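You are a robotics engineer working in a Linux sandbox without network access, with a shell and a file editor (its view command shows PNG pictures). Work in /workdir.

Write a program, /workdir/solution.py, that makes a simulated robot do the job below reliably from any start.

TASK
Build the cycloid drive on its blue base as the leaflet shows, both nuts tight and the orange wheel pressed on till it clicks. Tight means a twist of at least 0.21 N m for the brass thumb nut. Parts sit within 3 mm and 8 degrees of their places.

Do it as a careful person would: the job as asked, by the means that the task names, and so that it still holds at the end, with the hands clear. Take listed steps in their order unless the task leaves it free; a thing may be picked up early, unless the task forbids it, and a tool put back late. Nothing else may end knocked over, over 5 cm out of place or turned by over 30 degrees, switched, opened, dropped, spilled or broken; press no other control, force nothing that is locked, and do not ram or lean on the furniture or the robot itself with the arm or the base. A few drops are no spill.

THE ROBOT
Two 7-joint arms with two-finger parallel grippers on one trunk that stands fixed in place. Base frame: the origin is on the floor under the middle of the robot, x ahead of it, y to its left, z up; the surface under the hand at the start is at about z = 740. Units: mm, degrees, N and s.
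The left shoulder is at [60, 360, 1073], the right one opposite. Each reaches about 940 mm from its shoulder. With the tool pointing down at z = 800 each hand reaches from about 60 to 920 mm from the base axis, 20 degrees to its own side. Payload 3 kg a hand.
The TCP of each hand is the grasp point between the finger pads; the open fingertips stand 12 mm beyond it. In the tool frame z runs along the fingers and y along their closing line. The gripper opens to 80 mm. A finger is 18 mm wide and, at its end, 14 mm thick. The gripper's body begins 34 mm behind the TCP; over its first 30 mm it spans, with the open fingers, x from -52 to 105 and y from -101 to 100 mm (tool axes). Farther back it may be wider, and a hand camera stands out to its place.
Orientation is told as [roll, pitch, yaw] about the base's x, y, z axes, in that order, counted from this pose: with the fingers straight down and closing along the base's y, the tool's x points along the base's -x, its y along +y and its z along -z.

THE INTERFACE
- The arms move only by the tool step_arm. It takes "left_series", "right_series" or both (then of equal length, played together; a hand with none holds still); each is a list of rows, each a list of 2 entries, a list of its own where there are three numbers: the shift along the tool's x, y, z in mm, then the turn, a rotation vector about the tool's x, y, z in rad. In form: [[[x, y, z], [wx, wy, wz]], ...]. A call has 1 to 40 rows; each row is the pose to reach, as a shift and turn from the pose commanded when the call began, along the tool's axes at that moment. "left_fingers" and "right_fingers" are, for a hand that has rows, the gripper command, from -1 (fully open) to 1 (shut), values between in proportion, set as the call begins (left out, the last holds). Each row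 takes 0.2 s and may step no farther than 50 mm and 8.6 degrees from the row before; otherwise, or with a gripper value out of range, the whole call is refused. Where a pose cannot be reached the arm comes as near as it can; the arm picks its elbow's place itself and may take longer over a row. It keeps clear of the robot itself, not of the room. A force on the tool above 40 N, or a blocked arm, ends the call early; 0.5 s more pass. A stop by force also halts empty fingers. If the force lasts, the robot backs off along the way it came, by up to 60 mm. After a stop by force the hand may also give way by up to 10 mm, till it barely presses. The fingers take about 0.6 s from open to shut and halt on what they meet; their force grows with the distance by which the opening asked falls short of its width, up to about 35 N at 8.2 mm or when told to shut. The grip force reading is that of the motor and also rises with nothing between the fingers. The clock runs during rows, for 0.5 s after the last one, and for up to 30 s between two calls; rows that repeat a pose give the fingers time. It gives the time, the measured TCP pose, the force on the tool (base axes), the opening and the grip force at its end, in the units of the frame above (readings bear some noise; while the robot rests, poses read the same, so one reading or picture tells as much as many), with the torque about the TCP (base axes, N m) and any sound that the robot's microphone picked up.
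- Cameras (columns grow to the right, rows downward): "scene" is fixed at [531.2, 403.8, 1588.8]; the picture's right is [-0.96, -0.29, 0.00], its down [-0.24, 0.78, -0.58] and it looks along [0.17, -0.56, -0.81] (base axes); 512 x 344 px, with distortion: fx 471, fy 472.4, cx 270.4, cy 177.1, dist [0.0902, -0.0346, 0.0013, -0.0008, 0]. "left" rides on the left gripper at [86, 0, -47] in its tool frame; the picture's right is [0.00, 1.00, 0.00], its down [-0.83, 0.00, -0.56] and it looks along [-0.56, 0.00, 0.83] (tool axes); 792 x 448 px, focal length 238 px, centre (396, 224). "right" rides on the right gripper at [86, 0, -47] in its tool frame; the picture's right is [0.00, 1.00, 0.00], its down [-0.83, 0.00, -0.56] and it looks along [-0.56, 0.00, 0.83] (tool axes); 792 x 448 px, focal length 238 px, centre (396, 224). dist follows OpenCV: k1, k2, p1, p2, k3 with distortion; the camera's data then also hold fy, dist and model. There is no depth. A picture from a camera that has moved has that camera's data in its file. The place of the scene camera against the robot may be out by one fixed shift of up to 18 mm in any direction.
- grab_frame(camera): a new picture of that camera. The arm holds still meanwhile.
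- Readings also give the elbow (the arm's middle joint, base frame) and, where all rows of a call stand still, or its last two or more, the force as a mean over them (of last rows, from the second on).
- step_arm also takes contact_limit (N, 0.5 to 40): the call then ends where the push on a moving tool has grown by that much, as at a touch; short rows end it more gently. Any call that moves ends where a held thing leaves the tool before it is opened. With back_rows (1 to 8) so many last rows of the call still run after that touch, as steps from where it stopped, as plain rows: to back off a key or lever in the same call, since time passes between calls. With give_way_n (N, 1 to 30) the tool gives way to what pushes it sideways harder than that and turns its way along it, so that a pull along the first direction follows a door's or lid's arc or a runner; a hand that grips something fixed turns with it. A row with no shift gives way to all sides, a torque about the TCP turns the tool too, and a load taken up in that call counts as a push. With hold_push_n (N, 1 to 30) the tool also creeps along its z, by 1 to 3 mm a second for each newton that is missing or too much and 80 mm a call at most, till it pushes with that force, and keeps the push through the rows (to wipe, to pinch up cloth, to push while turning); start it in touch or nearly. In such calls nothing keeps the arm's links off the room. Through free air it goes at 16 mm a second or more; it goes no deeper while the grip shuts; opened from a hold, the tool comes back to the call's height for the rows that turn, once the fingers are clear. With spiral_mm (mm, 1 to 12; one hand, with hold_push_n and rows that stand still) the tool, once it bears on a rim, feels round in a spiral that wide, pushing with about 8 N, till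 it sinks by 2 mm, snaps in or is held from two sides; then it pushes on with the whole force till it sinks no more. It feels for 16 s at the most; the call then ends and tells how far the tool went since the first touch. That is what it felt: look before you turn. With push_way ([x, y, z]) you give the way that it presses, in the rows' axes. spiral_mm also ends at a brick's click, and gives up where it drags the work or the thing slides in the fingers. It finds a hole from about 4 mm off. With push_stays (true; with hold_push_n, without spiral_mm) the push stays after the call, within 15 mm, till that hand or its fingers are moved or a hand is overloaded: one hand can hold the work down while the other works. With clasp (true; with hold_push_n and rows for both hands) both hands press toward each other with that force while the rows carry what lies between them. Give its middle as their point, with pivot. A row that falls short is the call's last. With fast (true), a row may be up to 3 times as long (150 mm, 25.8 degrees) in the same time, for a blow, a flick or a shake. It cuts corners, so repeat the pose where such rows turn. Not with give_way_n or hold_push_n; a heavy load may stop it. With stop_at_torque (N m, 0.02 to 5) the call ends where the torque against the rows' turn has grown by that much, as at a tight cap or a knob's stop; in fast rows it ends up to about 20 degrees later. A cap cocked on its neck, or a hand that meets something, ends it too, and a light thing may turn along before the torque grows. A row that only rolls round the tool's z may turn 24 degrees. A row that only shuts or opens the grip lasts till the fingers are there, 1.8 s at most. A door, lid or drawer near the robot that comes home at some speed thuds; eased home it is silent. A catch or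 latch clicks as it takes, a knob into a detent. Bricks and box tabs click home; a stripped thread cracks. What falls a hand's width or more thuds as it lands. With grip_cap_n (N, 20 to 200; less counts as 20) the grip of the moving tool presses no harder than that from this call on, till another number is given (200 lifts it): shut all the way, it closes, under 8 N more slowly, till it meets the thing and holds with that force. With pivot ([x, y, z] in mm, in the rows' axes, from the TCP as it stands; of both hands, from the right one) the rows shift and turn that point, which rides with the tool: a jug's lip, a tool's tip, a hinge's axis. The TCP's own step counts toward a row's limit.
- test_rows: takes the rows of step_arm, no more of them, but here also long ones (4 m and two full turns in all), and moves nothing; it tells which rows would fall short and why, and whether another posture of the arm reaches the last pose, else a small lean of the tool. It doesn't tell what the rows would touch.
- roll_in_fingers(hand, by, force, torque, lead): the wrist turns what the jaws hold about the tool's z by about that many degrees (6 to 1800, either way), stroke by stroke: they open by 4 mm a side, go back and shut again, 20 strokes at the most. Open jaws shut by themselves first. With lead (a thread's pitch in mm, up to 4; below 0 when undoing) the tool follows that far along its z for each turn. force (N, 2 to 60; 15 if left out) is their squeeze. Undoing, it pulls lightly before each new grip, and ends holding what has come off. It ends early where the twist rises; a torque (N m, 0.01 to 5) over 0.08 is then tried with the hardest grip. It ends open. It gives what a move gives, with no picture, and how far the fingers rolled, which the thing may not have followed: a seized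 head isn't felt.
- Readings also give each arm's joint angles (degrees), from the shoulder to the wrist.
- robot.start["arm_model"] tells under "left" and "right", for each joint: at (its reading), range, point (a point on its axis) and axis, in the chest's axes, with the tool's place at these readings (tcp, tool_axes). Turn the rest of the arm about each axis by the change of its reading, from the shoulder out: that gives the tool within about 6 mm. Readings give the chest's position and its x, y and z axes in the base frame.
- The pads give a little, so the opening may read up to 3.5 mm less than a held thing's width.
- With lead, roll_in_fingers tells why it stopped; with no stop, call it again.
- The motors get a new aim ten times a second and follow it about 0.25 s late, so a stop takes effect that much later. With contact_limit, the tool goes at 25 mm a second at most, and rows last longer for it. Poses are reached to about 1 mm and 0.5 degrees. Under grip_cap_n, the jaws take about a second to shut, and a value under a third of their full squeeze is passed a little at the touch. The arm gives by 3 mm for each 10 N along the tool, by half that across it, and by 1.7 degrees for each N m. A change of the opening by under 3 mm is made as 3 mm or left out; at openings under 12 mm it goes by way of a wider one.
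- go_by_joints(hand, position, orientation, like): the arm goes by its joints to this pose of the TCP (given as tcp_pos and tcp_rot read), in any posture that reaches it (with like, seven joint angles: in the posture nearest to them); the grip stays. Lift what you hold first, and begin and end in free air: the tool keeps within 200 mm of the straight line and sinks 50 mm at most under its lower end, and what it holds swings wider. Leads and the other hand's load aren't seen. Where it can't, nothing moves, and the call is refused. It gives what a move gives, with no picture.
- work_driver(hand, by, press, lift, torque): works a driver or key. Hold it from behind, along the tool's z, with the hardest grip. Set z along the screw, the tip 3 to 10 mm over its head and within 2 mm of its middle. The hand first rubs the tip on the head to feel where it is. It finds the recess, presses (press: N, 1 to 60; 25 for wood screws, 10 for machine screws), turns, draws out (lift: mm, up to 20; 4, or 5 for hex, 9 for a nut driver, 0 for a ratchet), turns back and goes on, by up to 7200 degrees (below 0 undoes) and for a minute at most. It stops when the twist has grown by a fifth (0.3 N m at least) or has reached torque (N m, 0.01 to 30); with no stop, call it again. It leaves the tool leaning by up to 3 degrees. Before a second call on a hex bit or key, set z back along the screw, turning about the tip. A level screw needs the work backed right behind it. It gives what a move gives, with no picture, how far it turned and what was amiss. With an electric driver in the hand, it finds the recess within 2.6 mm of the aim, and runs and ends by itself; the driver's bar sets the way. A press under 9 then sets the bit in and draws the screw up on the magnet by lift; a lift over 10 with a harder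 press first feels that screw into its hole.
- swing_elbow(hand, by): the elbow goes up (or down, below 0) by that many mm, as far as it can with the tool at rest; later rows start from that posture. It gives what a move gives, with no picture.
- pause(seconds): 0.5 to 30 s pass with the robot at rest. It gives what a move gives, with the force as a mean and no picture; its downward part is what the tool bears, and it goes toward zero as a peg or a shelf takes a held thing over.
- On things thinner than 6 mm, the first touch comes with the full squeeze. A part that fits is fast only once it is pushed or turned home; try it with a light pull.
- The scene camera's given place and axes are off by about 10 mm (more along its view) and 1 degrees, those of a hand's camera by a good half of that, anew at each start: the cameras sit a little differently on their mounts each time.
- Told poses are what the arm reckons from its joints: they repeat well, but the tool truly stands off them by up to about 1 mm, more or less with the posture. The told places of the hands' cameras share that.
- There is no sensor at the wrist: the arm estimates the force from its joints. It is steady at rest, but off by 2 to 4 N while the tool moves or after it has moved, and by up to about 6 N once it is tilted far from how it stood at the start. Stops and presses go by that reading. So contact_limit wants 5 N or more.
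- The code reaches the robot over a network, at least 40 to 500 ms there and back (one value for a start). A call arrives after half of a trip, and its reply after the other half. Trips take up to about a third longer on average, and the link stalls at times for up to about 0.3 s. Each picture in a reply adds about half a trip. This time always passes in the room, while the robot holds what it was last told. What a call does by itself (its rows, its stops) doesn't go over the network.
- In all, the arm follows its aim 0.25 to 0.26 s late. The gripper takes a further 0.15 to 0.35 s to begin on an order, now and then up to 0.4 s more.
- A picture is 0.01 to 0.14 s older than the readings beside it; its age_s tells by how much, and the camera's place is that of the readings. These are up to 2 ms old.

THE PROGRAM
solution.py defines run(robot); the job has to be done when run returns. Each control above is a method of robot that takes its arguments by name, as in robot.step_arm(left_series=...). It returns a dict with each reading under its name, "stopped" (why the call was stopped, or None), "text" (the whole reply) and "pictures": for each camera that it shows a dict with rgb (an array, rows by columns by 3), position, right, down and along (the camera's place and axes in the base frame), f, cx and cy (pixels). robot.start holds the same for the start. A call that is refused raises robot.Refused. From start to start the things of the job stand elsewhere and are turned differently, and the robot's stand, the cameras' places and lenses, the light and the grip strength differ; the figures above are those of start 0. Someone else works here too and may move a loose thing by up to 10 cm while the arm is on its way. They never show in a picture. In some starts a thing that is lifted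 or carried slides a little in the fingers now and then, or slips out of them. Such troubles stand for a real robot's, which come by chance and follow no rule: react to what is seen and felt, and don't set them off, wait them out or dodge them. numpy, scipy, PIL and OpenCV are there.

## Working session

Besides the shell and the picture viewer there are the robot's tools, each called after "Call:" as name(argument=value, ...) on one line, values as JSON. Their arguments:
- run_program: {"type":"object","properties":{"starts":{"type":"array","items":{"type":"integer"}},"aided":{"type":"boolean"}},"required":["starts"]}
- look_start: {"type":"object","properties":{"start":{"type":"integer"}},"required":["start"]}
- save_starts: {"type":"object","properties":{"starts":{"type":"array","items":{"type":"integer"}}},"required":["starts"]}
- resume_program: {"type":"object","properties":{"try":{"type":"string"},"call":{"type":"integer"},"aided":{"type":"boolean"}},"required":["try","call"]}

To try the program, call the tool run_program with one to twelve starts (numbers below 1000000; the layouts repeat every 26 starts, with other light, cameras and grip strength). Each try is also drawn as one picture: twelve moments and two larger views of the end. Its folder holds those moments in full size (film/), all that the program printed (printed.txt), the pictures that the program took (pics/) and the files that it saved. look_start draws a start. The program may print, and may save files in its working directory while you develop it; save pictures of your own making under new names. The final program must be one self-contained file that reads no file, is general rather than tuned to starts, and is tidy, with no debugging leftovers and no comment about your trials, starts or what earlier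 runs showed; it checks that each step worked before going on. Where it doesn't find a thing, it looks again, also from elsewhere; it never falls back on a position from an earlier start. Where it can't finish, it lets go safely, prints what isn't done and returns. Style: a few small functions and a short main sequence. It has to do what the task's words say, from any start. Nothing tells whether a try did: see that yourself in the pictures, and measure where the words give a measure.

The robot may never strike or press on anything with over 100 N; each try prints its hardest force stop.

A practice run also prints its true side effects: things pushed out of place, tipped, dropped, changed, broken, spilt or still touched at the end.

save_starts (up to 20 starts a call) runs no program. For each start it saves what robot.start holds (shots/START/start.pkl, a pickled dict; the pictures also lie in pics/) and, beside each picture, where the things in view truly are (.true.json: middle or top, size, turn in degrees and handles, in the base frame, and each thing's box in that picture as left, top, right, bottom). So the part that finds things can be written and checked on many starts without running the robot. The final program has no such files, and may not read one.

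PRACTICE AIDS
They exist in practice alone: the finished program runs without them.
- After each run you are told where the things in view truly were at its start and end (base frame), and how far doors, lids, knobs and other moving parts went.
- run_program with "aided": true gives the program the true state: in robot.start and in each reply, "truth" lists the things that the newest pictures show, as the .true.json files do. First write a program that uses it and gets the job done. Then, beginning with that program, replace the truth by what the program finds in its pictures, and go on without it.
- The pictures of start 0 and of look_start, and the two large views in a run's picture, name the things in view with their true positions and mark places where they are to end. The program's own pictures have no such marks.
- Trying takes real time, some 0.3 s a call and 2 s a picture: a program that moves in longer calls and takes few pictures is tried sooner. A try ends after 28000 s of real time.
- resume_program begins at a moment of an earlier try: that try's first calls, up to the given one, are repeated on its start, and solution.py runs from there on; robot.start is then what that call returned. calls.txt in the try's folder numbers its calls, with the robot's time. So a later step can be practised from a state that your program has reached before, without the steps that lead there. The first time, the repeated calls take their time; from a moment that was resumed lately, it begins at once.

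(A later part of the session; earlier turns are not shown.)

Call:
run_program(starts=[78,79,80,81,82,83,84,85,86,87,88,89], aided=true)

```text
start 78: the program ran to its end; ended at 1008 s after 598 calls; force stops 0; side effects: none; picture: runs/025_start78/film.png
truly, at the start (base frame, mm): ring roller middle [845.0, 115.0, 755.0], turned -90.0 degrees; ring roller middle [845.0, 63.0, 755.0], turned -90.0 degrees; ring roller middle [845.0, 11.0, 755.0], turned -90.0 degrees; ring roller middle [793.0, 115.0, 755.0], turned -90.0 degrees; ring roller middle [793.0, 63.0, 755.0], turned -90.0 degrees; ring roller middle [793.0, 11.0, 755.0], turned -90.0 degrees; bridge spacer middle [735.0, 115.0, 759.0], turned -90.0 degrees; bridge spacer middle [735.0, 63.0, 759.0], turned -90.0 degrees; eccentric cam middle [735.0, 11.0, 755.0], turned -90.0 degrees; cam bearing middle [635.0, 110.0, 754.0], turned 180.0 degrees; lobed disc middle [841.0, -285.0, 755.0], turned -63.0 degrees; output hub middle [734.0, -258.0, 771.0], turned 2.0 degrees; bearing bridge middle [640.0, -125.0, 760.0], turned -90.0 degrees; top bearing middle [600.0, -241.0, 751.0], turned 93.0 degrees; brass thumb nut middle [630.0, 50.0, 753.0], turned 180.0 degrees; brass thumb nut middle [670.0, 0.0, 753.0], turned 180.0 degrees
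truly, at the end (base frame, mm): ring roller middle [743.0, -124.0, 805.0], turned -66.0 degrees; ring roller middle [766.0, -164.0, 805.0], turned -179.0 degrees; ring roller middle [811.0, -165.0, 805.0], turned -36.0 degrees; ring roller middle [767.0, -85.0, 805.0], turned -88.0 degrees; ring roller middle [813.0, -86.0, 805.0], turned 116.0 degrees; ring roller middle [835.0, -126.0, 805.0], turned -140.0 degrees; bridge spacer middle [788.0, -195.0, 809.0], turned -25.0 degrees; bridge spacer middle [791.0, -55.0, 809.0], turned -104.0 degrees; lobed disc middle [792.0, -128.0, 805.0], turned -14.0 degrees; output hub middle [790.0, -125.0, 823.0], turned -84.0 degrees; bearing bridge middle [789.0, -125.0, 825.0], turned -91.0 degrees; top bearing middle [790.0, -125.0, 829.0], turned 93.0 degrees; brass thumb nut middle [788.0, -195.0, 837.0], turned -88.0 degrees; brass thumb nut middle [791.0, -55.0, 837.0], turned -130.0 degrees; output wheel middle [790.0, -125.0, 844.0], turned -2.0 degrees; yellow wiping cloth middle [637.0, -527.0, 758.0], its own corners [[713.0, -475.0, 745.0], [578.0, -469.0, 745.0], [574.0, -582.0, 745.0], [696.0, -586.0, 745.0]], 30% lying open
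Trying again: forced.
Trying again: forced.
Trying again: forced.
Trying again: forced.
The nut bore a twist of 0.51 N m.
Trying again: forced.
The nut bore a twist of 0.42 N m.
The drive is built.

start 79: the program ran to its end; ended at 576 s after 344 calls; force stops 0; side effects: none; picture: runs/025_start79/film.png
truly, at the start (base frame, mm): ring roller middle [845.0, 165.0, 755.0], turned -90.0 degrees; ring roller middle [845.0, 113.0, 755.0], turned -90.0 degrees; ring roller middle [845.0, 61.0, 755.0], turned -90.0 degrees; ring roller middle [793.0, 165.0, 755.0], turned -90.0 degrees; ring roller middle [793.0, 113.0, 755.0], turned -90.0 degrees; ring roller middle [793.0, 61.0, 755.0], turned -90.0 degrees; bridge spacer middle [735.0, 165.0, 759.0], turned -90.0 degrees; bridge spacer middle [735.0, 113.0, 759.0], turned -90.0 degrees; eccentric cam middle [735.0, 61.0, 755.0], turned -90.0 degrees; cam bearing middle [635.0, 160.0, 754.0], turned 180.0 degrees; lobed disc middle [841.0, -237.0, 755.0], turned -30.0 degrees; output hub middle [717.0, -275.0, 771.0], turned -90.0 degrees; bearing bridge middle [640.0, -75.0, 760.0], turned -90.0 degrees; top bearing middle [694.0, -187.0, 751.0], turned 109.0 degrees; brass thumb nut middle [630.0, 100.0, 753.0], turned 180.0 degrees; brass thumb nut middle [670.0, 50.0, 753.0], turned 180.0 degrees
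truly, at the end (base frame, mm): ring roller middle [744.0, -75.0, 805.0], turned -84.0 degrees; ring roller middle [767.0, -115.0, 805.0], turned 106.0 degrees; ring roller middle [813.0, -115.0, 805.0], turned -34.0 degrees; ring roller middle [767.0, -35.0, 805.0], turned -89.0 degrees; ring roller middle [813.0, -35.0, 805.0], turned -12.0 degrees; ring roller middle [836.0, -75.0, 805.0], turned 48.0 degrees; bridge spacer middle [791.0, -5.0, 809.0], turned -136.0 degrees; bridge spacer middle [726.0, 138.0, 754.0], turned 89.0 degrees; lobed disc middle [796.0, -74.0, 805.0], turned 126.0 degrees; output hub middle [790.0, -75.0, 823.0], turned -90.0 degrees; bearing bridge middle [640.0, -75.0, 760.0], turned -90.0 degrees; top bearing middle [694.0, -187.0, 751.0], turned 109.0 degrees; brass thumb nut middle [630.0, 100.0, 753.0], turned 180.0 degrees; brass thumb nut middle [670.0, 50.0, 753.0], turned 180.0 degrees; output wheel middle [633.0, -306.0, 753.0], turned -34.0 degrees; yellow wiping cloth middle [638.0, -477.0, 758.0], its own corners [[713.0, -424.0, 745.0], [578.0, -419.0, 745.0], [574.0, -532.0, 745.0], [696.0, -535.0, 745.0]], 30% lying open
Trying again: forced.
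Stopped: no spacer is to be found where a hand can take it. Not done: bridge, wheel, top bearing, nut, spacer.

start 80: the program ran to its end; ended at 199 s after 90 calls; force stops 0; side effects: none; picture: runs/025_start80/film.png
truly, at the start (base frame, mm): ring roller middle [845.0, 65.0, 755.0], turned -90.0 degrees; ring roller middle [845.0, 13.0, 755.0], turned -90.0 degrees; ring roller middle [845.0, -39.0, 755.0], turned -90.0 degrees; ring roller middle [793.0, 65.0, 755.0], turned -90.0 degrees; ring roller middle [793.0, 13.0, 755.0], turned -90.0 degrees; ring roller middle [793.0, -39.0, 755.0], turned -90.0 degrees; bridge spacer middle [735.0, 65.0, 759.0], turned -90.0 degrees; bridge spacer middle [735.0, 13.0, 759.0], turned -90.0 degrees; eccentric cam middle [735.0, -39.0, 755.0], turned -90.0 degrees; cam bearing middle [635.0, 60.0, 754.0], turned 180.0 degrees; lobed disc middle [830.0, -338.0, 755.0], turned -167.0 degrees; output hub middle [717.0, -375.0, 771.0], turned -90.0 degrees; bearing bridge middle [640.0, -175.0, 760.0], turned -90.0 degrees; top bearing middle [664.0, -289.0, 751.0], turned -155.0 degrees; brass thumb nut middle [630.0, 0.0, 753.0], turned 180.0 degrees; brass thumb nut middle [670.0, -50.0, 753.0], turned 180.0 degrees
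truly, at the end (base frame, mm): ring roller middle [845.0, 65.0, 755.0], turned -90.0 degrees; ring roller middle [845.0, 13.0, 755.0], turned -90.0 degrees; ring roller middle [845.0, -39.0, 755.0], turned -90.0 degrees; ring roller middle [793.0, 65.0, 755.0], turned -90.0 degrees; ring roller middle [793.0, 13.0, 755.0], turned -90.0 degrees; ring roller middle [793.0, -39.0, 755.0], turned -90.0 degrees; bridge spacer middle [735.0, 65.0, 759.0], turned -90.0 degrees; bridge spacer middle [735.0, 13.0, 759.0], turned -90.0 degrees; eccentric cam middle [796.0, -176.0, 824.0], turned -91.0 degrees; cam bearing middle [635.0, 60.0, 754.0], turned 180.0 degrees; lobed disc middle [830.0, -338.0, 755.0], turned -167.0 degrees; output hub middle [717.0, -375.0, 771.0], turned -90.0 degrees; bearing bridge middle [640.0, -175.0, 760.0], turned -90.0 degrees; top bearing middle [664.0, -289.0, 751.0], turned -155.0 degrees; brass thumb nut middle [630.0, 0.0, 753.0], turned 180.0 degrees; brass thumb nut middle [670.0, -50.0, 753.0], turned 180.0 degrees
Trying again: forced.
Stopped: no cam is to be found where a hand can take it. Not done: bridge, lobed disc, hub, wheel, top bearing, cam, nut, cam bearing, roller, spacer.

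start 81: the program ran to its end; ended at 1106 s after 576 calls; force stops 0; side effects: none; picture: runs/025_start81/film.png
truly, at the start (base frame, mm): ring roller middle [845.0, 65.0, 755.0], turned -90.0 degrees; ring roller middle [845.0, 13.0, 755.0], turned -90.0 degrees; ring roller middle [845.0, -39.0, 755.0], turned -90.0 degrees; ring roller middle [793.0, 65.0, 755.0], turned -90.0 degrees; ring roller middle [793.0, 13.0, 755.0], turned -90.0 degrees; ring roller middle [793.0, -39.0, 755.0], turned -90.0 degrees; bridge spacer middle [735.0, 65.0, 759.0], turned -90.0 degrees; bridge spacer middle [735.0, 13.0, 759.0], turned -90.0 degrees; eccentric cam middle [735.0, -39.0, 755.0], turned -90.0 degrees; cam bearing middle [635.0, 60.0, 754.0], turned 180.0 degrees; lobed disc middle [818.0, -376.0, 755.0], turned -75.0 degrees; output hub middle [717.0, -375.0, 771.0], turned -90.0 degrees; bearing bridge middle [640.0, -175.0, 760.0], turned -90.0 degrees; top bearing middle [761.0, -300.0, 751.0], turned 173.0 degrees; brass thumb nut middle [630.0, 0.0, 753.0], turned 180.0 degrees; brass thumb nut middle [670.0, -50.0, 753.0], turned 180.0 degrees
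truly, at the end (base frame, mm): ring roller middle [744.0, -173.0, 805.0], turned -64.0 degrees; ring roller middle [766.0, -213.0, 805.0], turned 140.0 degrees; ring roller middle [767.0, -134.0, 805.0], turned -172.0 degrees; ring roller middle [811.0, -215.0, 805.0], turned 51.0 degrees; bridge spacer middle [787.0, -244.0, 809.0], turned -88.0 degrees; bridge spacer middle [792.0, -104.0, 809.0], turned -47.0 degrees; lobed disc middle [790.0, -173.0, 805.0], turned -97.0 degrees; output hub middle [790.0, -174.0, 823.0], turned -26.0 degrees; bearing bridge middle [789.0, -174.0, 825.0], turned -92.0 degrees; top bearing middle [790.0, -174.0, 829.0], turned -106.0 degrees; brass thumb nut middle [788.0, -244.0, 837.0], turned -82.0 degrees; brass thumb nut middle [791.0, -104.0, 837.0], turned -107.0 degrees; output wheel middle [670.0, -292.0, 753.0], turned 126.0 degrees; yellow wiping cloth middle [637.0, -577.0, 758.0], its own corners [[712.0, -525.0, 745.0], [578.0, -519.0, 745.0], [574.0, -632.0, 745.0], [696.0, -636.0, 745.0]], 30% lying open; blue t-shirt middle [722.0, 279.0, 756.0], its own corners (two of the hem, then the upper outer ends) [[564.0, 375.0, 763.0], [870.0, 415.0, 765.0], [878.0, 243.0, 768.0], [564.0, 232.0, 781.0]], the middle of its top edge [717.0, 147.0, 766.0], 45% lying open; shirt basket middle [720.0, 280.0, 765.0], turned -90.0 degrees
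Trying again: forced.
Trying again: forced.
Trying again: forced.
The nut bore a twist of 0.42 N m.
The nut bore a twist of 0.38 N m.
Trying again: forced.
Stopped: the wheel does not go onto its place. Not done: wheel.

start 82: the program ran to its end; ended at 611 s after 314 calls; force stops 0; side effects: none; picture: runs/025_start82/film.png
truly, at the start (base frame, mm): ring roller middle [845.0, 65.0, 755.0], turned -90.0 degrees; ring roller middle [845.0, 13.0, 755.0], turned -90.0 degrees; ring roller middle [845.0, -39.0, 755.0], turned -90.0 degrees; ring roller middle [793.0, 65.0, 755.0], turned -90.0 degrees; ring roller middle [793.0, 13.0, 755.0], turned -90.0 degrees; ring roller middle [793.0, -39.0, 755.0], turned -90.0 degrees; bridge spacer middle [735.0, 65.0, 759.0], turned -90.0 degrees; bridge spacer middle [735.0, 13.0, 759.0], turned -90.0 degrees; eccentric cam middle [735.0, -39.0, 755.0], turned -90.0 degrees; cam bearing middle [635.0, 60.0, 754.0], turned 180.0 degrees; lobed disc middle [835.0, -324.0, 755.0], turned 11.0 degrees; output hub middle [805.0, -424.0, 771.0], turned -23.0 degrees; bearing bridge middle [640.0, -175.0, 760.0], turned -90.0 degrees; top bearing middle [717.0, -290.0, 751.0], turned -98.0 degrees; brass thumb nut middle [630.0, 0.0, 753.0], turned 180.0 degrees; brass thumb nut middle [670.0, -50.0, 753.0], turned 180.0 degrees
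truly, at the end (base frame, mm): ring roller middle [743.0, -176.0, 805.0], turned -62.0 degrees; ring roller middle [767.0, -215.0, 805.0], turned 140.0 degrees; ring roller middle [765.0, -135.0, 805.0], turned 105.0 degrees; ring roller middle [813.0, -215.0, 805.0], turned 24.0 degrees; ring roller middle [812.0, -135.0, 805.0], turned 6.0 degrees; ring roller middle [835.0, -175.0, 805.0], turned -149.0 degrees; bridge spacer middle [788.0, -234.0, 809.0], turned -144.0 degrees; bridge spacer middle [788.0, -105.0, 809.0], turned -98.0 degrees; lobed disc middle [792.0, -172.0, 805.0], turned -163.0 degrees; output hub middle [789.0, -175.0, 823.0], turned -19.0 degrees; bearing bridge middle [640.0, -175.0, 760.0], turned -90.0 degrees; top bearing middle [717.0, -290.0, 751.0], turned -98.0 degrees; brass thumb nut middle [630.0, 0.0, 753.0], turned 180.0 degrees; brass thumb nut middle [670.0, -50.0, 753.0], turned 180.0 degrees; output wheel middle [686.0, -415.0, 753.0], turned -112.0 degrees; yellow wiping cloth middle [637.0, -577.0, 758.0], its own corners [[712.0, -525.0, 745.0], [578.0, -519.0, 745.0], [574.0, -632.0, 745.0], [696.0, -636.0, 745.0]], 30% lying open
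Trying again: forced.
Stopped: no spacer is to be found where a hand can take it. Not done: bridge, wheel, top bearing, nut, spacer.

start 83: the program ran to its end; ended at 479 s after 324 calls; force stops 0; side effects: none; picture: runs/025_start83/film.png
truly, at the start (base frame, mm): ring roller middle [845.0, 65.0, 755.0], turned -90.0 degrees; ring roller middle [845.0, 13.0, 755.0], turned -90.0 degrees; ring roller middle [845.0, -39.0, 755.0], turned -90.0 degrees; ring roller middle [793.0, 65.0, 755.0], turned -90.0 degrees; ring roller middle [793.0, 13.0, 755.0], turned -90.0 degrees; ring roller middle [793.0, -39.0, 755.0], turned -90.0 degrees; bridge spacer middle [735.0, 65.0, 759.0], turned -90.0 degrees; bridge spacer middle [735.0, 13.0, 759.0], turned -90.0 degrees; eccentric cam middle [735.0, -39.0, 755.0], turned -90.0 degrees; cam bearing middle [635.0, 60.0, 754.0], turned 180.0 degrees; lobed disc middle [818.0, -376.0, 755.0], turned -75.0 degrees; output hub middle [717.0, -375.0, 771.0], turned -90.0 degrees; bearing bridge middle [640.0, -175.0, 760.0], turned -90.0 degrees; top bearing middle [625.0, -315.0, 751.0], turned 123.0 degrees; brass thumb nut middle [630.0, 0.0, 753.0], turned 180.0 degrees; brass thumb nut middle [670.0, -50.0, 753.0], turned 180.0 degrees
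truly, at the end (base frame, mm): ring roller middle [744.0, -175.0, 805.0], turned -73.0 degrees; ring roller middle [767.0, -215.0, 805.0], turned 141.0 degrees; ring roller middle [767.0, -135.0, 805.0], turned -171.0 degrees; ring roller middle [813.0, -135.0, 805.0], turned 6.0 degrees; bridge spacer middle [735.0, 65.0, 759.0], turned -90.0 degrees; bridge spacer middle [735.0, 13.0, 759.0], turned -90.0 degrees; lobed disc middle [793.0, -173.0, 805.0], turned -163.0 degrees; output hub middle [706.0, -232.0, 768.0], turned 96.0 degrees; bearing bridge middle [640.0, -175.0, 760.0], turned -90.0 degrees; top bearing middle [625.0, -315.0, 751.0], turned 123.0 degrees; brass thumb nut middle [630.0, 0.0, 753.0], turned 180.0 degrees; brass thumb nut middle [670.0, -50.0, 753.0], turned 180.0 degrees; output wheel middle [635.0, -385.0, 753.0], turned -173.0 degrees; yellow wiping cloth middle [637.0, -577.0, 758.0], its own corners [[712.0, -525.0, 745.0], [578.0, -519.0, 745.0], [574.0, -632.0, 745.0], [696.0, -636.0, 745.0]], 30% lying open; blue t-shirt middle [722.0, 279.0, 756.0], its own corners (two of the hem, then the upper outer ends) [[564.0, 375.0, 763.0], [870.0, 415.0, 765.0], [878.0, 243.0, 768.0], [564.0, 232.0, 781.0]], the middle of its top edge [717.0, 147.0, 766.0], 45% lying open; shirt basket middle [720.0, 280.0, 765.0], turned -90.0 degrees
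Trying again: the cam left the fingers.
Trying again: forced.
Trying again: forced.
Trying again: forced.
Trying again: forced.
Trying again: forced.
Stopped: no hub is to be found where a hand can take it. Not done: bridge, hub, wheel, top bearing, nut, spacer.

start 84: the program ran to its end; ended at 494 s after 274 calls; force stops 0; side effects: none; picture: runs/025_start84/film.png
truly, at the start (base frame, mm): ring roller middle [845.0, 65.0, 755.0], turned -90.0 degrees; ring roller middle [845.0, 13.0, 755.0], turned -90.0 degrees; ring roller middle [845.0, -39.0, 755.0], turned -90.0 degrees; ring roller middle [793.0, 65.0, 755.0], turned -90.0 degrees; ring roller middle [793.0, 13.0, 755.0], turned -90.0 degrees; ring roller middle [793.0, -39.0, 755.0], turned -90.0 degrees; bridge spacer middle [735.0, 65.0, 759.0], turned -90.0 degrees; bridge spacer middle [735.0, 13.0, 759.0], turned -90.0 degrees; eccentric cam middle [735.0, -39.0, 755.0], turned -90.0 degrees; cam bearing middle [635.0, 60.0, 754.0], turned 180.0 degrees; lobed disc middle [743.0, -318.0, 755.0], turned 91.0 degrees; output hub middle [708.0, -424.0, 771.0], turned 90.0 degrees; bearing bridge middle [640.0, -175.0, 760.0], turned -90.0 degrees; top bearing middle [646.0, -334.0, 751.0], turned 97.0 degrees; brass thumb nut middle [630.0, 0.0, 753.0], turned 180.0 degrees; brass thumb nut middle [670.0, -50.0, 753.0], turned 180.0 degrees
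truly, at the end (base frame, mm): ring roller middle [743.0, -176.0, 805.0], turned -59.0 degrees; ring roller middle [767.0, -215.0, 805.0], turned 127.0 degrees; ring roller middle [765.0, -135.0, 805.0], turned 118.0 degrees; ring roller middle [812.0, -215.0, 805.0], turned 59.0 degrees; ring roller middle [812.0, -135.0, 805.0], turned 6.0 degrees; ring roller middle [835.0, -175.0, 805.0], turned -137.0 degrees; bridge spacer middle [735.0, 65.0, 759.0], turned -90.0 degrees; bridge spacer middle [735.0, 13.0, 759.0], turned -90.0 degrees; eccentric cam middle [793.0, -175.0, 805.0], turned -89.0 degrees; lobed disc middle [795.0, -174.0, 805.0], turned 128.0 degrees; output hub middle [747.0, -235.0, 776.0], turned -141.0 degrees; bearing bridge middle [640.0, -175.0, 760.0], turned -90.0 degrees; top bearing middle [646.0, -334.0, 751.0], turned 97.0 degrees; brass thumb nut middle [630.0, 0.0, 753.0], turned 180.0 degrees; brass thumb nut middle [670.0, -50.0, 753.0], turned 180.0 degrees; output wheel middle [630.0, -395.0, 753.0], turned -90.0 degrees
Trying again: forced.
Stopped: no hub is to be found where a hand can take it. Not done: bridge, hub, wheel, top bearing, nut, spacer.

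start 85: the program ran to its end; ended at 616 s after 318 calls; force stops 0; side effects: none; picture: runs/025_start85/film.png
truly, at the start (base frame, mm): ring roller middle [845.0, 165.0, 755.0], turned -90.0 degrees; ring roller middle [845.0, 113.0, 755.0], turned -90.0 degrees; ring roller middle [845.0, 61.0, 755.0], turned -90.0 degrees; ring roller middle [793.0, 165.0, 755.0], turned -90.0 degrees; ring roller middle [793.0, 113.0, 755.0], turned -90.0 degrees; ring roller middle [793.0, 61.0, 755.0], turned -90.0 degrees; bridge spacer middle [735.0, 165.0, 759.0], turned -90.0 degrees; bridge spacer middle [735.0, 113.0, 759.0], turned -90.0 degrees; eccentric cam middle [735.0, 61.0, 755.0], turned -90.0 degrees; cam bearing middle [635.0, 160.0, 754.0], turned 180.0 degrees; lobed disc middle [818.0, -276.0, 755.0], turned -75.0 degrees; output hub middle [717.0, -275.0, 771.0], turned -90.0 degrees; bearing bridge middle [640.0, -75.0, 760.0], turned -90.0 degrees; top bearing middle [729.0, -192.0, 751.0], turned 75.0 degrees; brass thumb nut middle [630.0, 100.0, 753.0], turned 180.0 degrees; brass thumb nut middle [670.0, 50.0, 753.0], turned 180.0 degrees
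truly, at the end (base frame, mm): ring roller middle [767.0, -35.0, 805.0], turned 97.0 degrees; ring roller middle [741.0, -11.0, 763.0], turned 88.0 degrees; ring roller middle [784.0, -116.0, 805.0], turned 159.0 degrees; ring roller middle [813.0, -115.0, 805.0], turned -87.0 degrees; ring roller middle [813.0, -35.0, 805.0], turned -12.0 degrees; ring roller middle [836.0, -75.0, 805.0], turned 50.0 degrees; bridge spacer middle [735.0, 165.0, 759.0], turned -90.0 degrees; bridge spacer middle [735.0, 113.0, 759.0], turned -90.0 degrees; eccentric cam middle [794.0, -75.0, 805.0], turned 90.0 degrees; cam bearing middle [794.0, -75.0, 804.0], turned 116.0 degrees; lobed disc middle [818.0, -276.0, 755.0], turned -75.0 degrees; output hub middle [717.0, -275.0, 771.0], turned -90.0 degrees; bearing bridge middle [640.0, -75.0, 760.0], turned -90.0 degrees; top bearing middle [729.0, -192.0, 751.0], turned 75.0 degrees; brass thumb nut middle [630.0, 100.0, 753.0], turned -180.0 degrees; brass thumb nut middle [670.0, 50.0, 753.0], turned -180.0 degrees
Trying again: forced.
Trying again: forced.
Trying again: forced.
Trying again: forced.
Stopped: no roller is to be found where a hand can take it. Not done: bridge, lobed disc, hub, wheel, top bearing, nut, roller, spacer.

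start 86: the program ran to its end; ended at 890 s after 463 calls; force stops 1, the hardest at 40 N; side effects: none; picture: runs/025_start86/film.png
truly, at the start (base frame, mm): ring roller middle [845.0, -35.0, 755.0], turned -90.0 degrees; ring roller middle [845.0, -87.0, 755.0], turned -90.0 degrees; ring roller middle [845.0, -139.0, 755.0], turned -90.0 degrees; ring roller middle [793.0, -35.0, 755.0], turned -90.0 degrees; ring roller middle [793.0, -87.0, 755.0], turned -90.0 degrees; ring roller middle [793.0, -139.0, 755.0], turned -90.0 degrees; bridge spacer middle [735.0, -35.0, 759.0], turned -90.0 degrees; bridge spacer middle [735.0, -87.0, 759.0], turned -90.0 degrees; eccentric cam middle [735.0, -139.0, 755.0], turned -90.0 degrees; cam bearing middle [635.0, -40.0, 754.0], turned 180.0 degrees; lobed disc middle [850.0, -462.0, 755.0], turned 130.0 degrees; output hub middle [717.0, -475.0, 771.0], turned -90.0 degrees; bearing bridge middle [640.0, -275.0, 760.0], turned -90.0 degrees; top bearing middle [717.0, -397.0, 751.0], turned -117.0 degrees; brass thumb nut middle [630.0, -100.0, 753.0], turned 180.0 degrees; brass thumb nut middle [670.0, -150.0, 753.0], turned 180.0 degrees
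truly, at the end (base frame, mm): ring roller middle [745.0, -273.0, 805.0], turned -75.0 degrees; ring roller middle [767.0, -313.0, 805.0], turned -34.0 degrees; ring roller middle [768.0, -234.0, 805.0], turned -28.0 degrees; ring roller middle [813.0, -313.0, 805.0], turned -155.0 degrees; ring roller middle [814.0, -234.0, 805.0], turned -41.0 degrees; ring roller middle [837.0, -274.0, 805.0], turned -125.0 degrees; bridge spacer middle [790.0, -344.0, 809.0], turned -94.0 degrees; bridge spacer middle [792.0, -204.0, 809.0], turned -91.0 degrees; eccentric cam middle [794.0, -274.0, 805.0], turned -101.0 degrees; cam bearing middle [794.0, -274.0, 804.0], turned -111.0 degrees; lobed disc middle [791.0, -274.0, 805.0], turned -86.0 degrees; output hub middle [791.0, -274.0, 823.0], turned -159.0 degrees; bearing bridge middle [791.0, -274.0, 825.0], turned -91.0 degrees; top bearing middle [791.0, -274.0, 829.0], turned -117.0 degrees; brass thumb nut middle [789.0, -344.0, 837.0], turned -86.0 degrees; brass thumb nut middle [791.0, -204.0, 837.0], turned 177.0 degrees
Trying again: the fingers did not shut on the roller.
Trying again: forced.
Trying again: forced.
Trying again: forced.
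Trying again: forced.
The nut bore a twist of 0.47 N m.
Trying again: forced.
The nut bore a twist of 0.50 N m.
The drive is built.

start 87: the program ran to its end; ended at 580 s after 320 calls; force stops 0; side effects: none; picture: runs/025_start87/film.png
truly, at the start (base frame, mm): ring roller middle [845.0, 65.0, 755.0], turned -90.0 degrees; ring roller middle [845.0, 13.0, 755.0], turned -90.0 degrees; ring roller middle [845.0, -39.0, 755.0], turned -90.0 degrees; ring roller middle [793.0, 65.0, 755.0], turned -90.0 degrees; ring roller middle [793.0, 13.0, 755.0], turned -90.0 degrees; ring roller middle [793.0, -39.0, 755.0], turned -90.0 degrees; bridge spacer middle [735.0, 65.0, 759.0], turned -90.0 degrees; bridge spacer middle [735.0, 13.0, 759.0], turned -90.0 degrees; eccentric cam middle [735.0, -39.0, 755.0], turned -90.0 degrees; cam bearing middle [635.0, 60.0, 754.0], turned 180.0 degrees; lobed disc middle [834.0, -342.0, 755.0], turned -25.0 degrees; output hub middle [715.0, -422.0, 771.0], turned -164.0 degrees; bearing bridge middle [640.0, -175.0, 760.0], turned -90.0 degrees; top bearing middle [639.0, -324.0, 751.0], turned 121.0 degrees; brass thumb nut middle [630.0, 0.0, 753.0], turned 180.0 degrees; brass thumb nut middle [670.0, -50.0, 753.0], turned 180.0 degrees
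truly, at the end (base frame, mm): ring roller middle [744.0, -175.0, 805.0], turned -63.0 degrees; ring roller middle [767.0, -215.0, 805.0], turned -38.0 degrees; ring roller middle [813.0, -215.0, 805.0], turned -178.0 degrees; ring roller middle [768.0, -135.0, 805.0], turned 69.0 degrees; ring roller middle [813.0, -135.0, 805.0], turned 6.0 degrees; ring roller middle [836.0, -175.0, 805.0], turned -132.0 degrees; bridge spacer middle [790.0, -245.0, 809.0], turned -158.0 degrees; bridge spacer middle [790.0, -105.0, 809.0], turned -93.0 degrees; lobed disc middle [792.0, -175.0, 805.0], turned -90.0 degrees; output hub middle [791.0, -175.0, 823.0], turned 125.0 degrees; bearing bridge middle [791.0, -176.0, 825.0], turned -90.0 degrees; top bearing middle [703.0, -223.0, 761.0], turned -175.0 degrees; brass thumb nut middle [630.0, 0.0, 753.0], turned 180.0 degrees; brass thumb nut middle [670.0, -50.0, 753.0], turned 180.0 degrees; output wheel middle [630.0, -395.0, 753.0], turned -90.0 degrees; yellow wiping cloth middle [637.0, -577.0, 758.0], its own corners [[712.0, -525.0, 745.0], [578.0, -519.0, 745.0], [574.0, -632.0, 745.0], [696.0, -636.0, 745.0]], 30% lying open
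Trying again: forced.
Trying again: forced.
Trying again: forced.
Stopped: no top bearing is to be found where a hand can take it. Not done: wheel, top bearing, nut.

start 88: the program ran to its end; ended at 171 s after 90 calls; force stops 0; side effects: none; picture: runs/025_start88/film.png
truly, at the start (base frame, mm): ring roller middle [845.0, 115.0, 755.0], turned -90.0 degrees; ring roller middle [845.0, 63.0, 755.0], turned -90.0 degrees; ring roller middle [845.0, 11.0, 755.0], turned -90.0 degrees; ring roller middle [793.0, 115.0, 755.0], turned -90.0 degrees; ring roller middle [793.0, 63.0, 755.0], turned -90.0 degrees; ring roller middle [793.0, 11.0, 755.0], turned -90.0 degrees; bridge spacer middle [735.0, 115.0, 759.0], turned -90.0 degrees; bridge spacer middle [735.0, 63.0, 759.0], turned -90.0 degrees; eccentric cam middle [735.0, 11.0, 755.0], turned -90.0 degrees; cam bearing middle [635.0, 110.0, 754.0], turned 180.0 degrees; lobed disc middle [818.0, -326.0, 755.0], turned -75.0 degrees; output hub middle [717.0, -325.0, 771.0], turned -90.0 degrees; bearing bridge middle [640.0, -125.0, 760.0], turned -90.0 degrees; top bearing middle [698.0, -229.0, 751.0], turned -39.0 degrees; brass thumb nut middle [630.0, 50.0, 753.0], turned 180.0 degrees; brass thumb nut middle [670.0, 0.0, 753.0], turned 180.0 degrees
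truly, at the end (base frame, mm): ring roller middle [845.0, 115.0, 755.0], turned -90.0 degrees; ring roller middle [845.0, 63.0, 755.0], turned -90.0 degrees; ring roller middle [845.0, 11.0, 755.0], turned -90.0 degrees; ring roller middle [793.0, 115.0, 755.0], turned -90.0 degrees; ring roller middle [793.0, 63.0, 755.0], turned -90.0 degrees; ring roller middle [793.0, 11.0, 755.0], turned -90.0 degrees; bridge spacer middle [735.0, 115.0, 759.0], turned -90.0 degrees; bridge spacer middle [735.0, 63.0, 759.0], turned -90.0 degrees; eccentric cam middle [796.0, -125.0, 824.0], turned -89.0 degrees; cam bearing middle [635.0, 110.0, 754.0], turned 180.0 degrees; lobed disc middle [818.0, -326.0, 755.0], turned -75.0 degrees; output hub middle [717.0, -325.0, 771.0], turned -90.0 degrees; bearing bridge middle [640.0, -125.0, 760.0], turned -90.0 degrees; top bearing middle [698.0, -229.0, 751.0], turned -39.0 degrees; brass thumb nut middle [630.0, 50.0, 753.0], turned 180.0 degrees; brass thumb nut middle [670.0, 0.0, 753.0], turned 180.0 degrees
Trying again: forced.
Stopped: no cam is to be found where a hand can take it. Not done: bridge, lobed disc, hub, wheel, top bearing, cam, nut, cam bearing, roller, spacer.

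start 89: the program ran to its end; ended at 411 s after 254 calls; force stops 0; side effects: none; picture: runs/025_start89/film.png
truly, at the start (base frame, mm): ring roller middle [845.0, 65.0, 755.0], turned -90.0 degrees; ring roller middle [845.0, 13.0, 755.0], turned -90.0 degrees; ring roller middle [845.0, -39.0, 755.0], turned -90.0 degrees; ring roller middle [793.0, 65.0, 755.0], turned -90.0 degrees; ring roller middle [793.0, 13.0, 755.0], turned -90.0 degrees; ring roller middle [793.0, -39.0, 755.0], turned -90.0 degrees; bridge spacer middle [735.0, 65.0, 759.0], turned -90.0 degrees; bridge spacer middle [735.0, 13.0, 759.0], turned -90.0 degrees; eccentric cam middle [735.0, -39.0, 755.0], turned -90.0 degrees; cam bearing middle [635.0, 60.0, 754.0], turned 180.0 degrees; lobed disc middle [818.0, -376.0, 755.0], turned -75.0 degrees; output hub middle [717.0, -375.0, 771.0], turned -90.0 degrees; bearing bridge middle [640.0, -175.0, 760.0], turned -90.0 degrees; top bearing middle [643.0, -331.0, 751.0], turned 64.0 degrees; brass thumb nut middle [630.0, 0.0, 753.0], turned 180.0 degrees; brass thumb nut middle [670.0, -50.0, 753.0], turned 180.0 degrees
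truly, at the end (base frame, mm): ring roller middle [744.0, -175.0, 805.0], turned -61.0 degrees; ring roller middle [767.0, -215.0, 805.0], turned -37.0 degrees; ring roller middle [767.0, -135.0, 805.0], turned -89.0 degrees; bridge spacer middle [735.0, 65.0, 759.0], turned -90.0 degrees; bridge spacer middle [735.0, 13.0, 759.0], turned -90.0 degrees; lobed disc middle [810.0, -224.0, 810.0], turned -35.0 degrees; output hub middle [717.0, -375.0, 771.0], turned -90.0 degrees; bearing bridge middle [640.0, -175.0, 760.0], turned -90.0 degrees; top bearing middle [643.0, -331.0, 751.0], turned 64.0 degrees; brass thumb nut middle [630.0, 0.0, 753.0], turned 180.0 degrees; brass thumb nut middle [670.0, -50.0, 753.0], turned 180.0 degrees; output wheel middle [608.0, -414.0, 753.0], turned 65.0 degrees; yellow wiping cloth middle [637.0, -577.0, 758.0], its own corners [[712.0, -525.0, 745.0], [578.0, -519.0, 745.0], [574.0, -632.0, 745.0], [696.0, -636.0, 745.0]], 30% lying open; blue t-shirt middle [722.0, 279.0, 756.0], its own corners (two of the hem, then the upper outer ends) [[564.0, 375.0, 763.0], [870.0, 415.0, 765.0], [878.0, 243.0, 768.0], [564.0, 232.0, 781.0]], the middle of its top edge [717.0, 147.0, 766.0], 45% lying open; shirt basket middle [720.0, 280.0, 765.0], turned -90.0 degrees; green wiping cloth middle [780.0, -574.0, 760.0], its own corners [[831.0, -496.0, 745.0], [712.0, -497.0, 745.0], [710.0, -648.0, 750.0], [845.0, -634.0, 745.0]], 32% lying open
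Trying again: forced.
Stopped: no lobed disc is to be found where a hand can take it. Not done: bridge, lobed disc, hub, wheel, top bearing, nut, spacer.
```

```bash
cd /workdir; for r in runs/025_*; do echo "== $r"; grep -E "^# (DROP|LIES|agreed|plan None|faint)|left the tool" $r/log.txt | cut -c1-150 | awk '/DROP/{n=0} {n++; if(n<7)print}' | grep -v "plan None"; tail -1 $r/printed.txt | cut -c1-70; done
```

```text
== runs/025_start78
# DROP lobed disc descent [ 0.87 -0.33 35.1 ]
# LIES [([0.0, -3.0, 9.0], 0)]
# DROP hub travel [ -6.68 -16.07  62.78]
# LIES [([-9.0, -16.0, 39.0], 2)]
# agreed <hub [ 781.19 -141.79  811.13] 0.0 s0.90> 3.08 <hub [ 781.04 -141.9   811.14] 0.0 s0.86> 3.08 <hub [ 781.24 -142.44  811.14] 0.0 s0.78> 3.06
# DROP spacer travel [-8.92 43.49 79.24]
# LIES [([-8.0, 45.0, 37.0], 0)]
# agreed <fallen spacer [ 549.44 -370.6   746.03] 52.3 s0.75> 0.75 <fallen spacer [652.42 -77.46 746.03] -90.8 s0.72> 0.72
# agreed <spacer [ 780.98 -149.28  820.1 ] 0.0 s0.94> 3.28 <spacer [ 781.83 -148.2   820.1 ] 0.0 s0.92> 3.27 <spacer [ 781.95 -150.71  820.1 ] 0.0 s0.
# DROP bridge descent [-0.42 -0.47 62.58]
# LIES [([-0.0, 1.0, 3.0], 0)]
# DROP nut travel [-32.67  15.27  58.04]
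# LIES []
The drive is built.
== runs/025_start79
# DROP spacer travel [-8.02 17.24 79.49]
# LIES [([-64.0, 143.0, -42.0], 90)]
# agreed <fallen spacer [725.73 137.59 745.83] -1.2 s0.81> 3.40 <fallen spacer [725.81 137.66 745.83] -0.9 s0.94> 3.40 <fallen spacer [725.6  137.55 7
# faint <fallen spacer [725.73 137.59 745.83] -1.2 s0.81>
# agreed <spacer [734.76 165.06 745.84] 0.0 s0.75> 2.67 <spacer [734.23 164.67 745.83] 0.0 s1.00> 2.66 <spacer [735.41 164.62 745.84] 0.0 s1.00> 2.66
Stopped: no spacer is to be found where a hand can take it. Not done: 
== runs/025_start80
# DROP cam descent [ 0.36 -0.55 47.31]
# LIES [([2.0, -1.0, 28.0], 17)]
# agreed <cam [ 796.58 -176.01  814.29] 0.0 s0.80> 2.49 <cam [ 796.83 -175.88  814.29] 0.0 s0.75> 2.48 <cam [ 796.25 -175.66  814.29] 0.0 s0.97> 2.48
# agreed <cam [ 796.68 -175.57  814.16] 0.0 s0.75> 3.17 <cam [ 796.73 -175.87  814.16] 0.0 s0.85> 3.17 <cam [ 796.94 -175.64  814.16] 0.0 s0.68> 3.16
Stopped: no cam is to be found where a hand can take it. Not done: bri
== runs/025_start81
# DROP spacer descent [ 0.25  0.03 55.11]
# LIES [([-0.0, 1.0, 13.0], 0)]
# DROP bridge descent [ 0.25 -0.03 40.38]
# LIES [([-1.0, -0.0, 4.0], 0)]
# DROP top bearing descent [-0.15  0.88 40.63]
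# LIES [([-1.0, -0.0, 5.0], 0)]
# DROP wheel travel [-12.92 -18.27  51.3 ]
# LIES []
Stopped: the wheel does not go onto its place. Not done: wheel.
== runs/025_start82
# DROP spacer travel [-2.03 10.75 80.45]
# LIES [([-2.0, 11.0, 13.0], 0)]
# agreed <fallen spacer [ 651.15 -223.05  745.79] -89.4 s0.71> 0.71
# agreed <spacer [ 787.01 -234.1   795.94] 0.0 s0.89> 3.07 <spacer [ 787.28 -233.48  795.94] 0.0 s0.73> 3.06 <spacer [ 787.45 -235.08  795.94] 0.0 s0.
Stopped: no spacer is to be found where a hand can take it. Not done: 
== runs/025_start83
25 42.6 r move 5  [793.3, -175.6, 845.3] [-0.1, 0.1, -12.6] F [1.5, -1.7, -0.4] Tz 0.02 o 0.0 21.4 ['stopped in row 4 (right hand): the held thing lef
# DROP cam bearing descent [-0.18  0.41 33.12]
# LIES [([-1.0, 1.0, 8.0], 0)]
# DROP roller descent [ 0.78 -0.   22.31]
# LIES [([1.0, 0.0, 9.0], 0), ([47.0, 0.0, 9.0], 0)]
# DROP roller descent [ 0.59 -0.2  36.56]
# LIES [([0.0, 1.0, 9.0], 0), ([23.0, -39.0, 9.0], 0), ([23.0, 41.0, 9.0], 0)]
# DROP lobed disc travel [  3.51 -28.27  82.72]
# LIES [([3.0, -26.0, 28.0], 2)]
# agreed <lobed disc [ 797.89 -201.7   814.3 ] 29.0 s0.99> 3.81 <lobed disc [ 798.   -201.51  814.3 ] 29.5 s0.98> 3.80 <lobed disc [ 797.8  -201.66  8
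# DROP hub travel [-20.2  -55.33  62.51]
# LIES [([-84.0, -56.0, -30.0], 133)]
Stopped: no hub is to be found where a hand can take it. Not done: bri
== runs/025_start84
# DROP hub travel [-16.23 -50.83  63.87]
# LIES [([-42.0, -59.0, -21.0], 132)]
Stopped: no hub is to be found where a hand can take it. Not done: bri
== runs/025_start85
# DROP cam descent [-0.22 -0.06 62.41]
# LIES [([11.0, -1.0, 10.0], 90)]
# agreed <fallen cam [804.19 -75.55 795.44] 0.1 s0.96> 3.71 <fallen cam [804.34 -76.14 795.44] 0.5 s0.96> 3.71 <fallen cam [803.78 -75.79 795.44] 2.7 
# DROP cam bearing descent [-1.17 -0.29 82.47]
# LIES [([1.0, -0.0, 9.0], 0)]
# DROP roller travel [-15.1   22.24  86.3 ]
# LIES [([-29.0, -1.0, 10.0], 90), ([23.0, 40.0, 10.0], 0)]
# agreed <fallen roller [791.64 165.69 745.67] 24.3 s0.79> 1.52 <fallen roller [791.33 164.75 745.67] 23.5 s0.77> 1.52 <fallen roller [843.34 165.04 7
# agreed <roller [791.71 165.68 745.67] 0.0 s1.00> 5.59 <roller [792.35 165.06 745.67] 0.0 s1.00> 5.59 <roller [791.74 164.96 745.67] 0.0 s1.00> 5.58
# agreed <fallen roller [ 784.39 -115.4   795.45] 65.9 s0.90> 2.48 <fallen roller [ 783.85 -115.56  795.45] 68.8 s0.89> 2.47 <fallen roller [ 784.11 -
# DROP roller travel [-26.85  24.7   85.53]
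# LIES [([17.0, -81.0, 9.0], 90), ([46.0, -0.0, 9.0], 0)]
Stopped: no roller is to be found where a hand can take it. Not done: 
== runs/025_start86
# DROP roller descent [-0.25  0.46 25.49]
# LIES [([-0.0, 0.0, 9.0], 0), ([24.0, -40.0, 9.0], 0), ([23.0, 40.0, 9.0], 0)]
# DROP lobed disc descent [ 0.03 -0.38 31.41]
# LIES [([-2.0, 0.0, 9.0], 0)]
# DROP bridge descent [-0.04  0.32 48.86]
# LIES [([-0.0, -0.0, 4.0], 0)]
# DROP top bearing descent [-0.19 -0.01 52.99]
# LIES [([1.0, -0.0, 5.0], 0)]
# DROP nut travel [-4.81  2.32 57.19]
# LIES [([-65.0, 21.0, -74.0], 16)]
The drive is built.
== runs/025_start87
# DROP spacer descent [ 0.33 -0.37 77.14]
# LIES [([0.0, 0.0, 14.0], 0)]
# DROP spacer descent [-0.36 -0.37 59.77]
# LIES [([0.0, 0.0, 13.0], 0)]
# DROP top bearing travel [-35.29 -34.11  64.93]
# LIES [([-87.0, -48.0, -63.0], 90)]
# agreed <top bearing [ 701.47 -223.63  745.42] 0.0 s0.70> 0.70
# agreed <top bearing [ 701.56 -223.03  745.42] 0.0 s0.72> 1.29 <top bearing [ 702.9  -222.92  745.42] 0.0 s0.61> 1.28
Stopped: no top bearing is to be found where a hand can take it. Not d
== runs/025_start88
# DROP cam descent [ 0.17 -0.05 52.41]
# LIES [([2.0, 0.0, 28.0], 18)]
# agreed <cam [ 796.05 -124.75  814.49] 0.0 s0.93> 2.93 <cam [ 796.52 -125.02  814.49] 0.0 s0.62> 2.91 <cam [ 795.26 -124.58  814.49] 0.0 s0.75> 2.87
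# agreed <cam [ 796.76 -124.81  814.45] 0.0 s0.65> 2.80 <cam [ 796.67 -124.9   814.45] 0.0 s0.60> 2.80 <cam [ 797.1  -124.31  814.45] 0.0 s0.72> 2.78
Stopped: no cam is to be found where a hand can take it. Not done: bri
== runs/025_start89
# DROP lobed disc travel [  5.29 -44.1   83.7 ]
# LIES [([17.0, -49.0, 15.0], 23)]
Stopped: no lobed disc is to be found where a hand can take it. Not do
```

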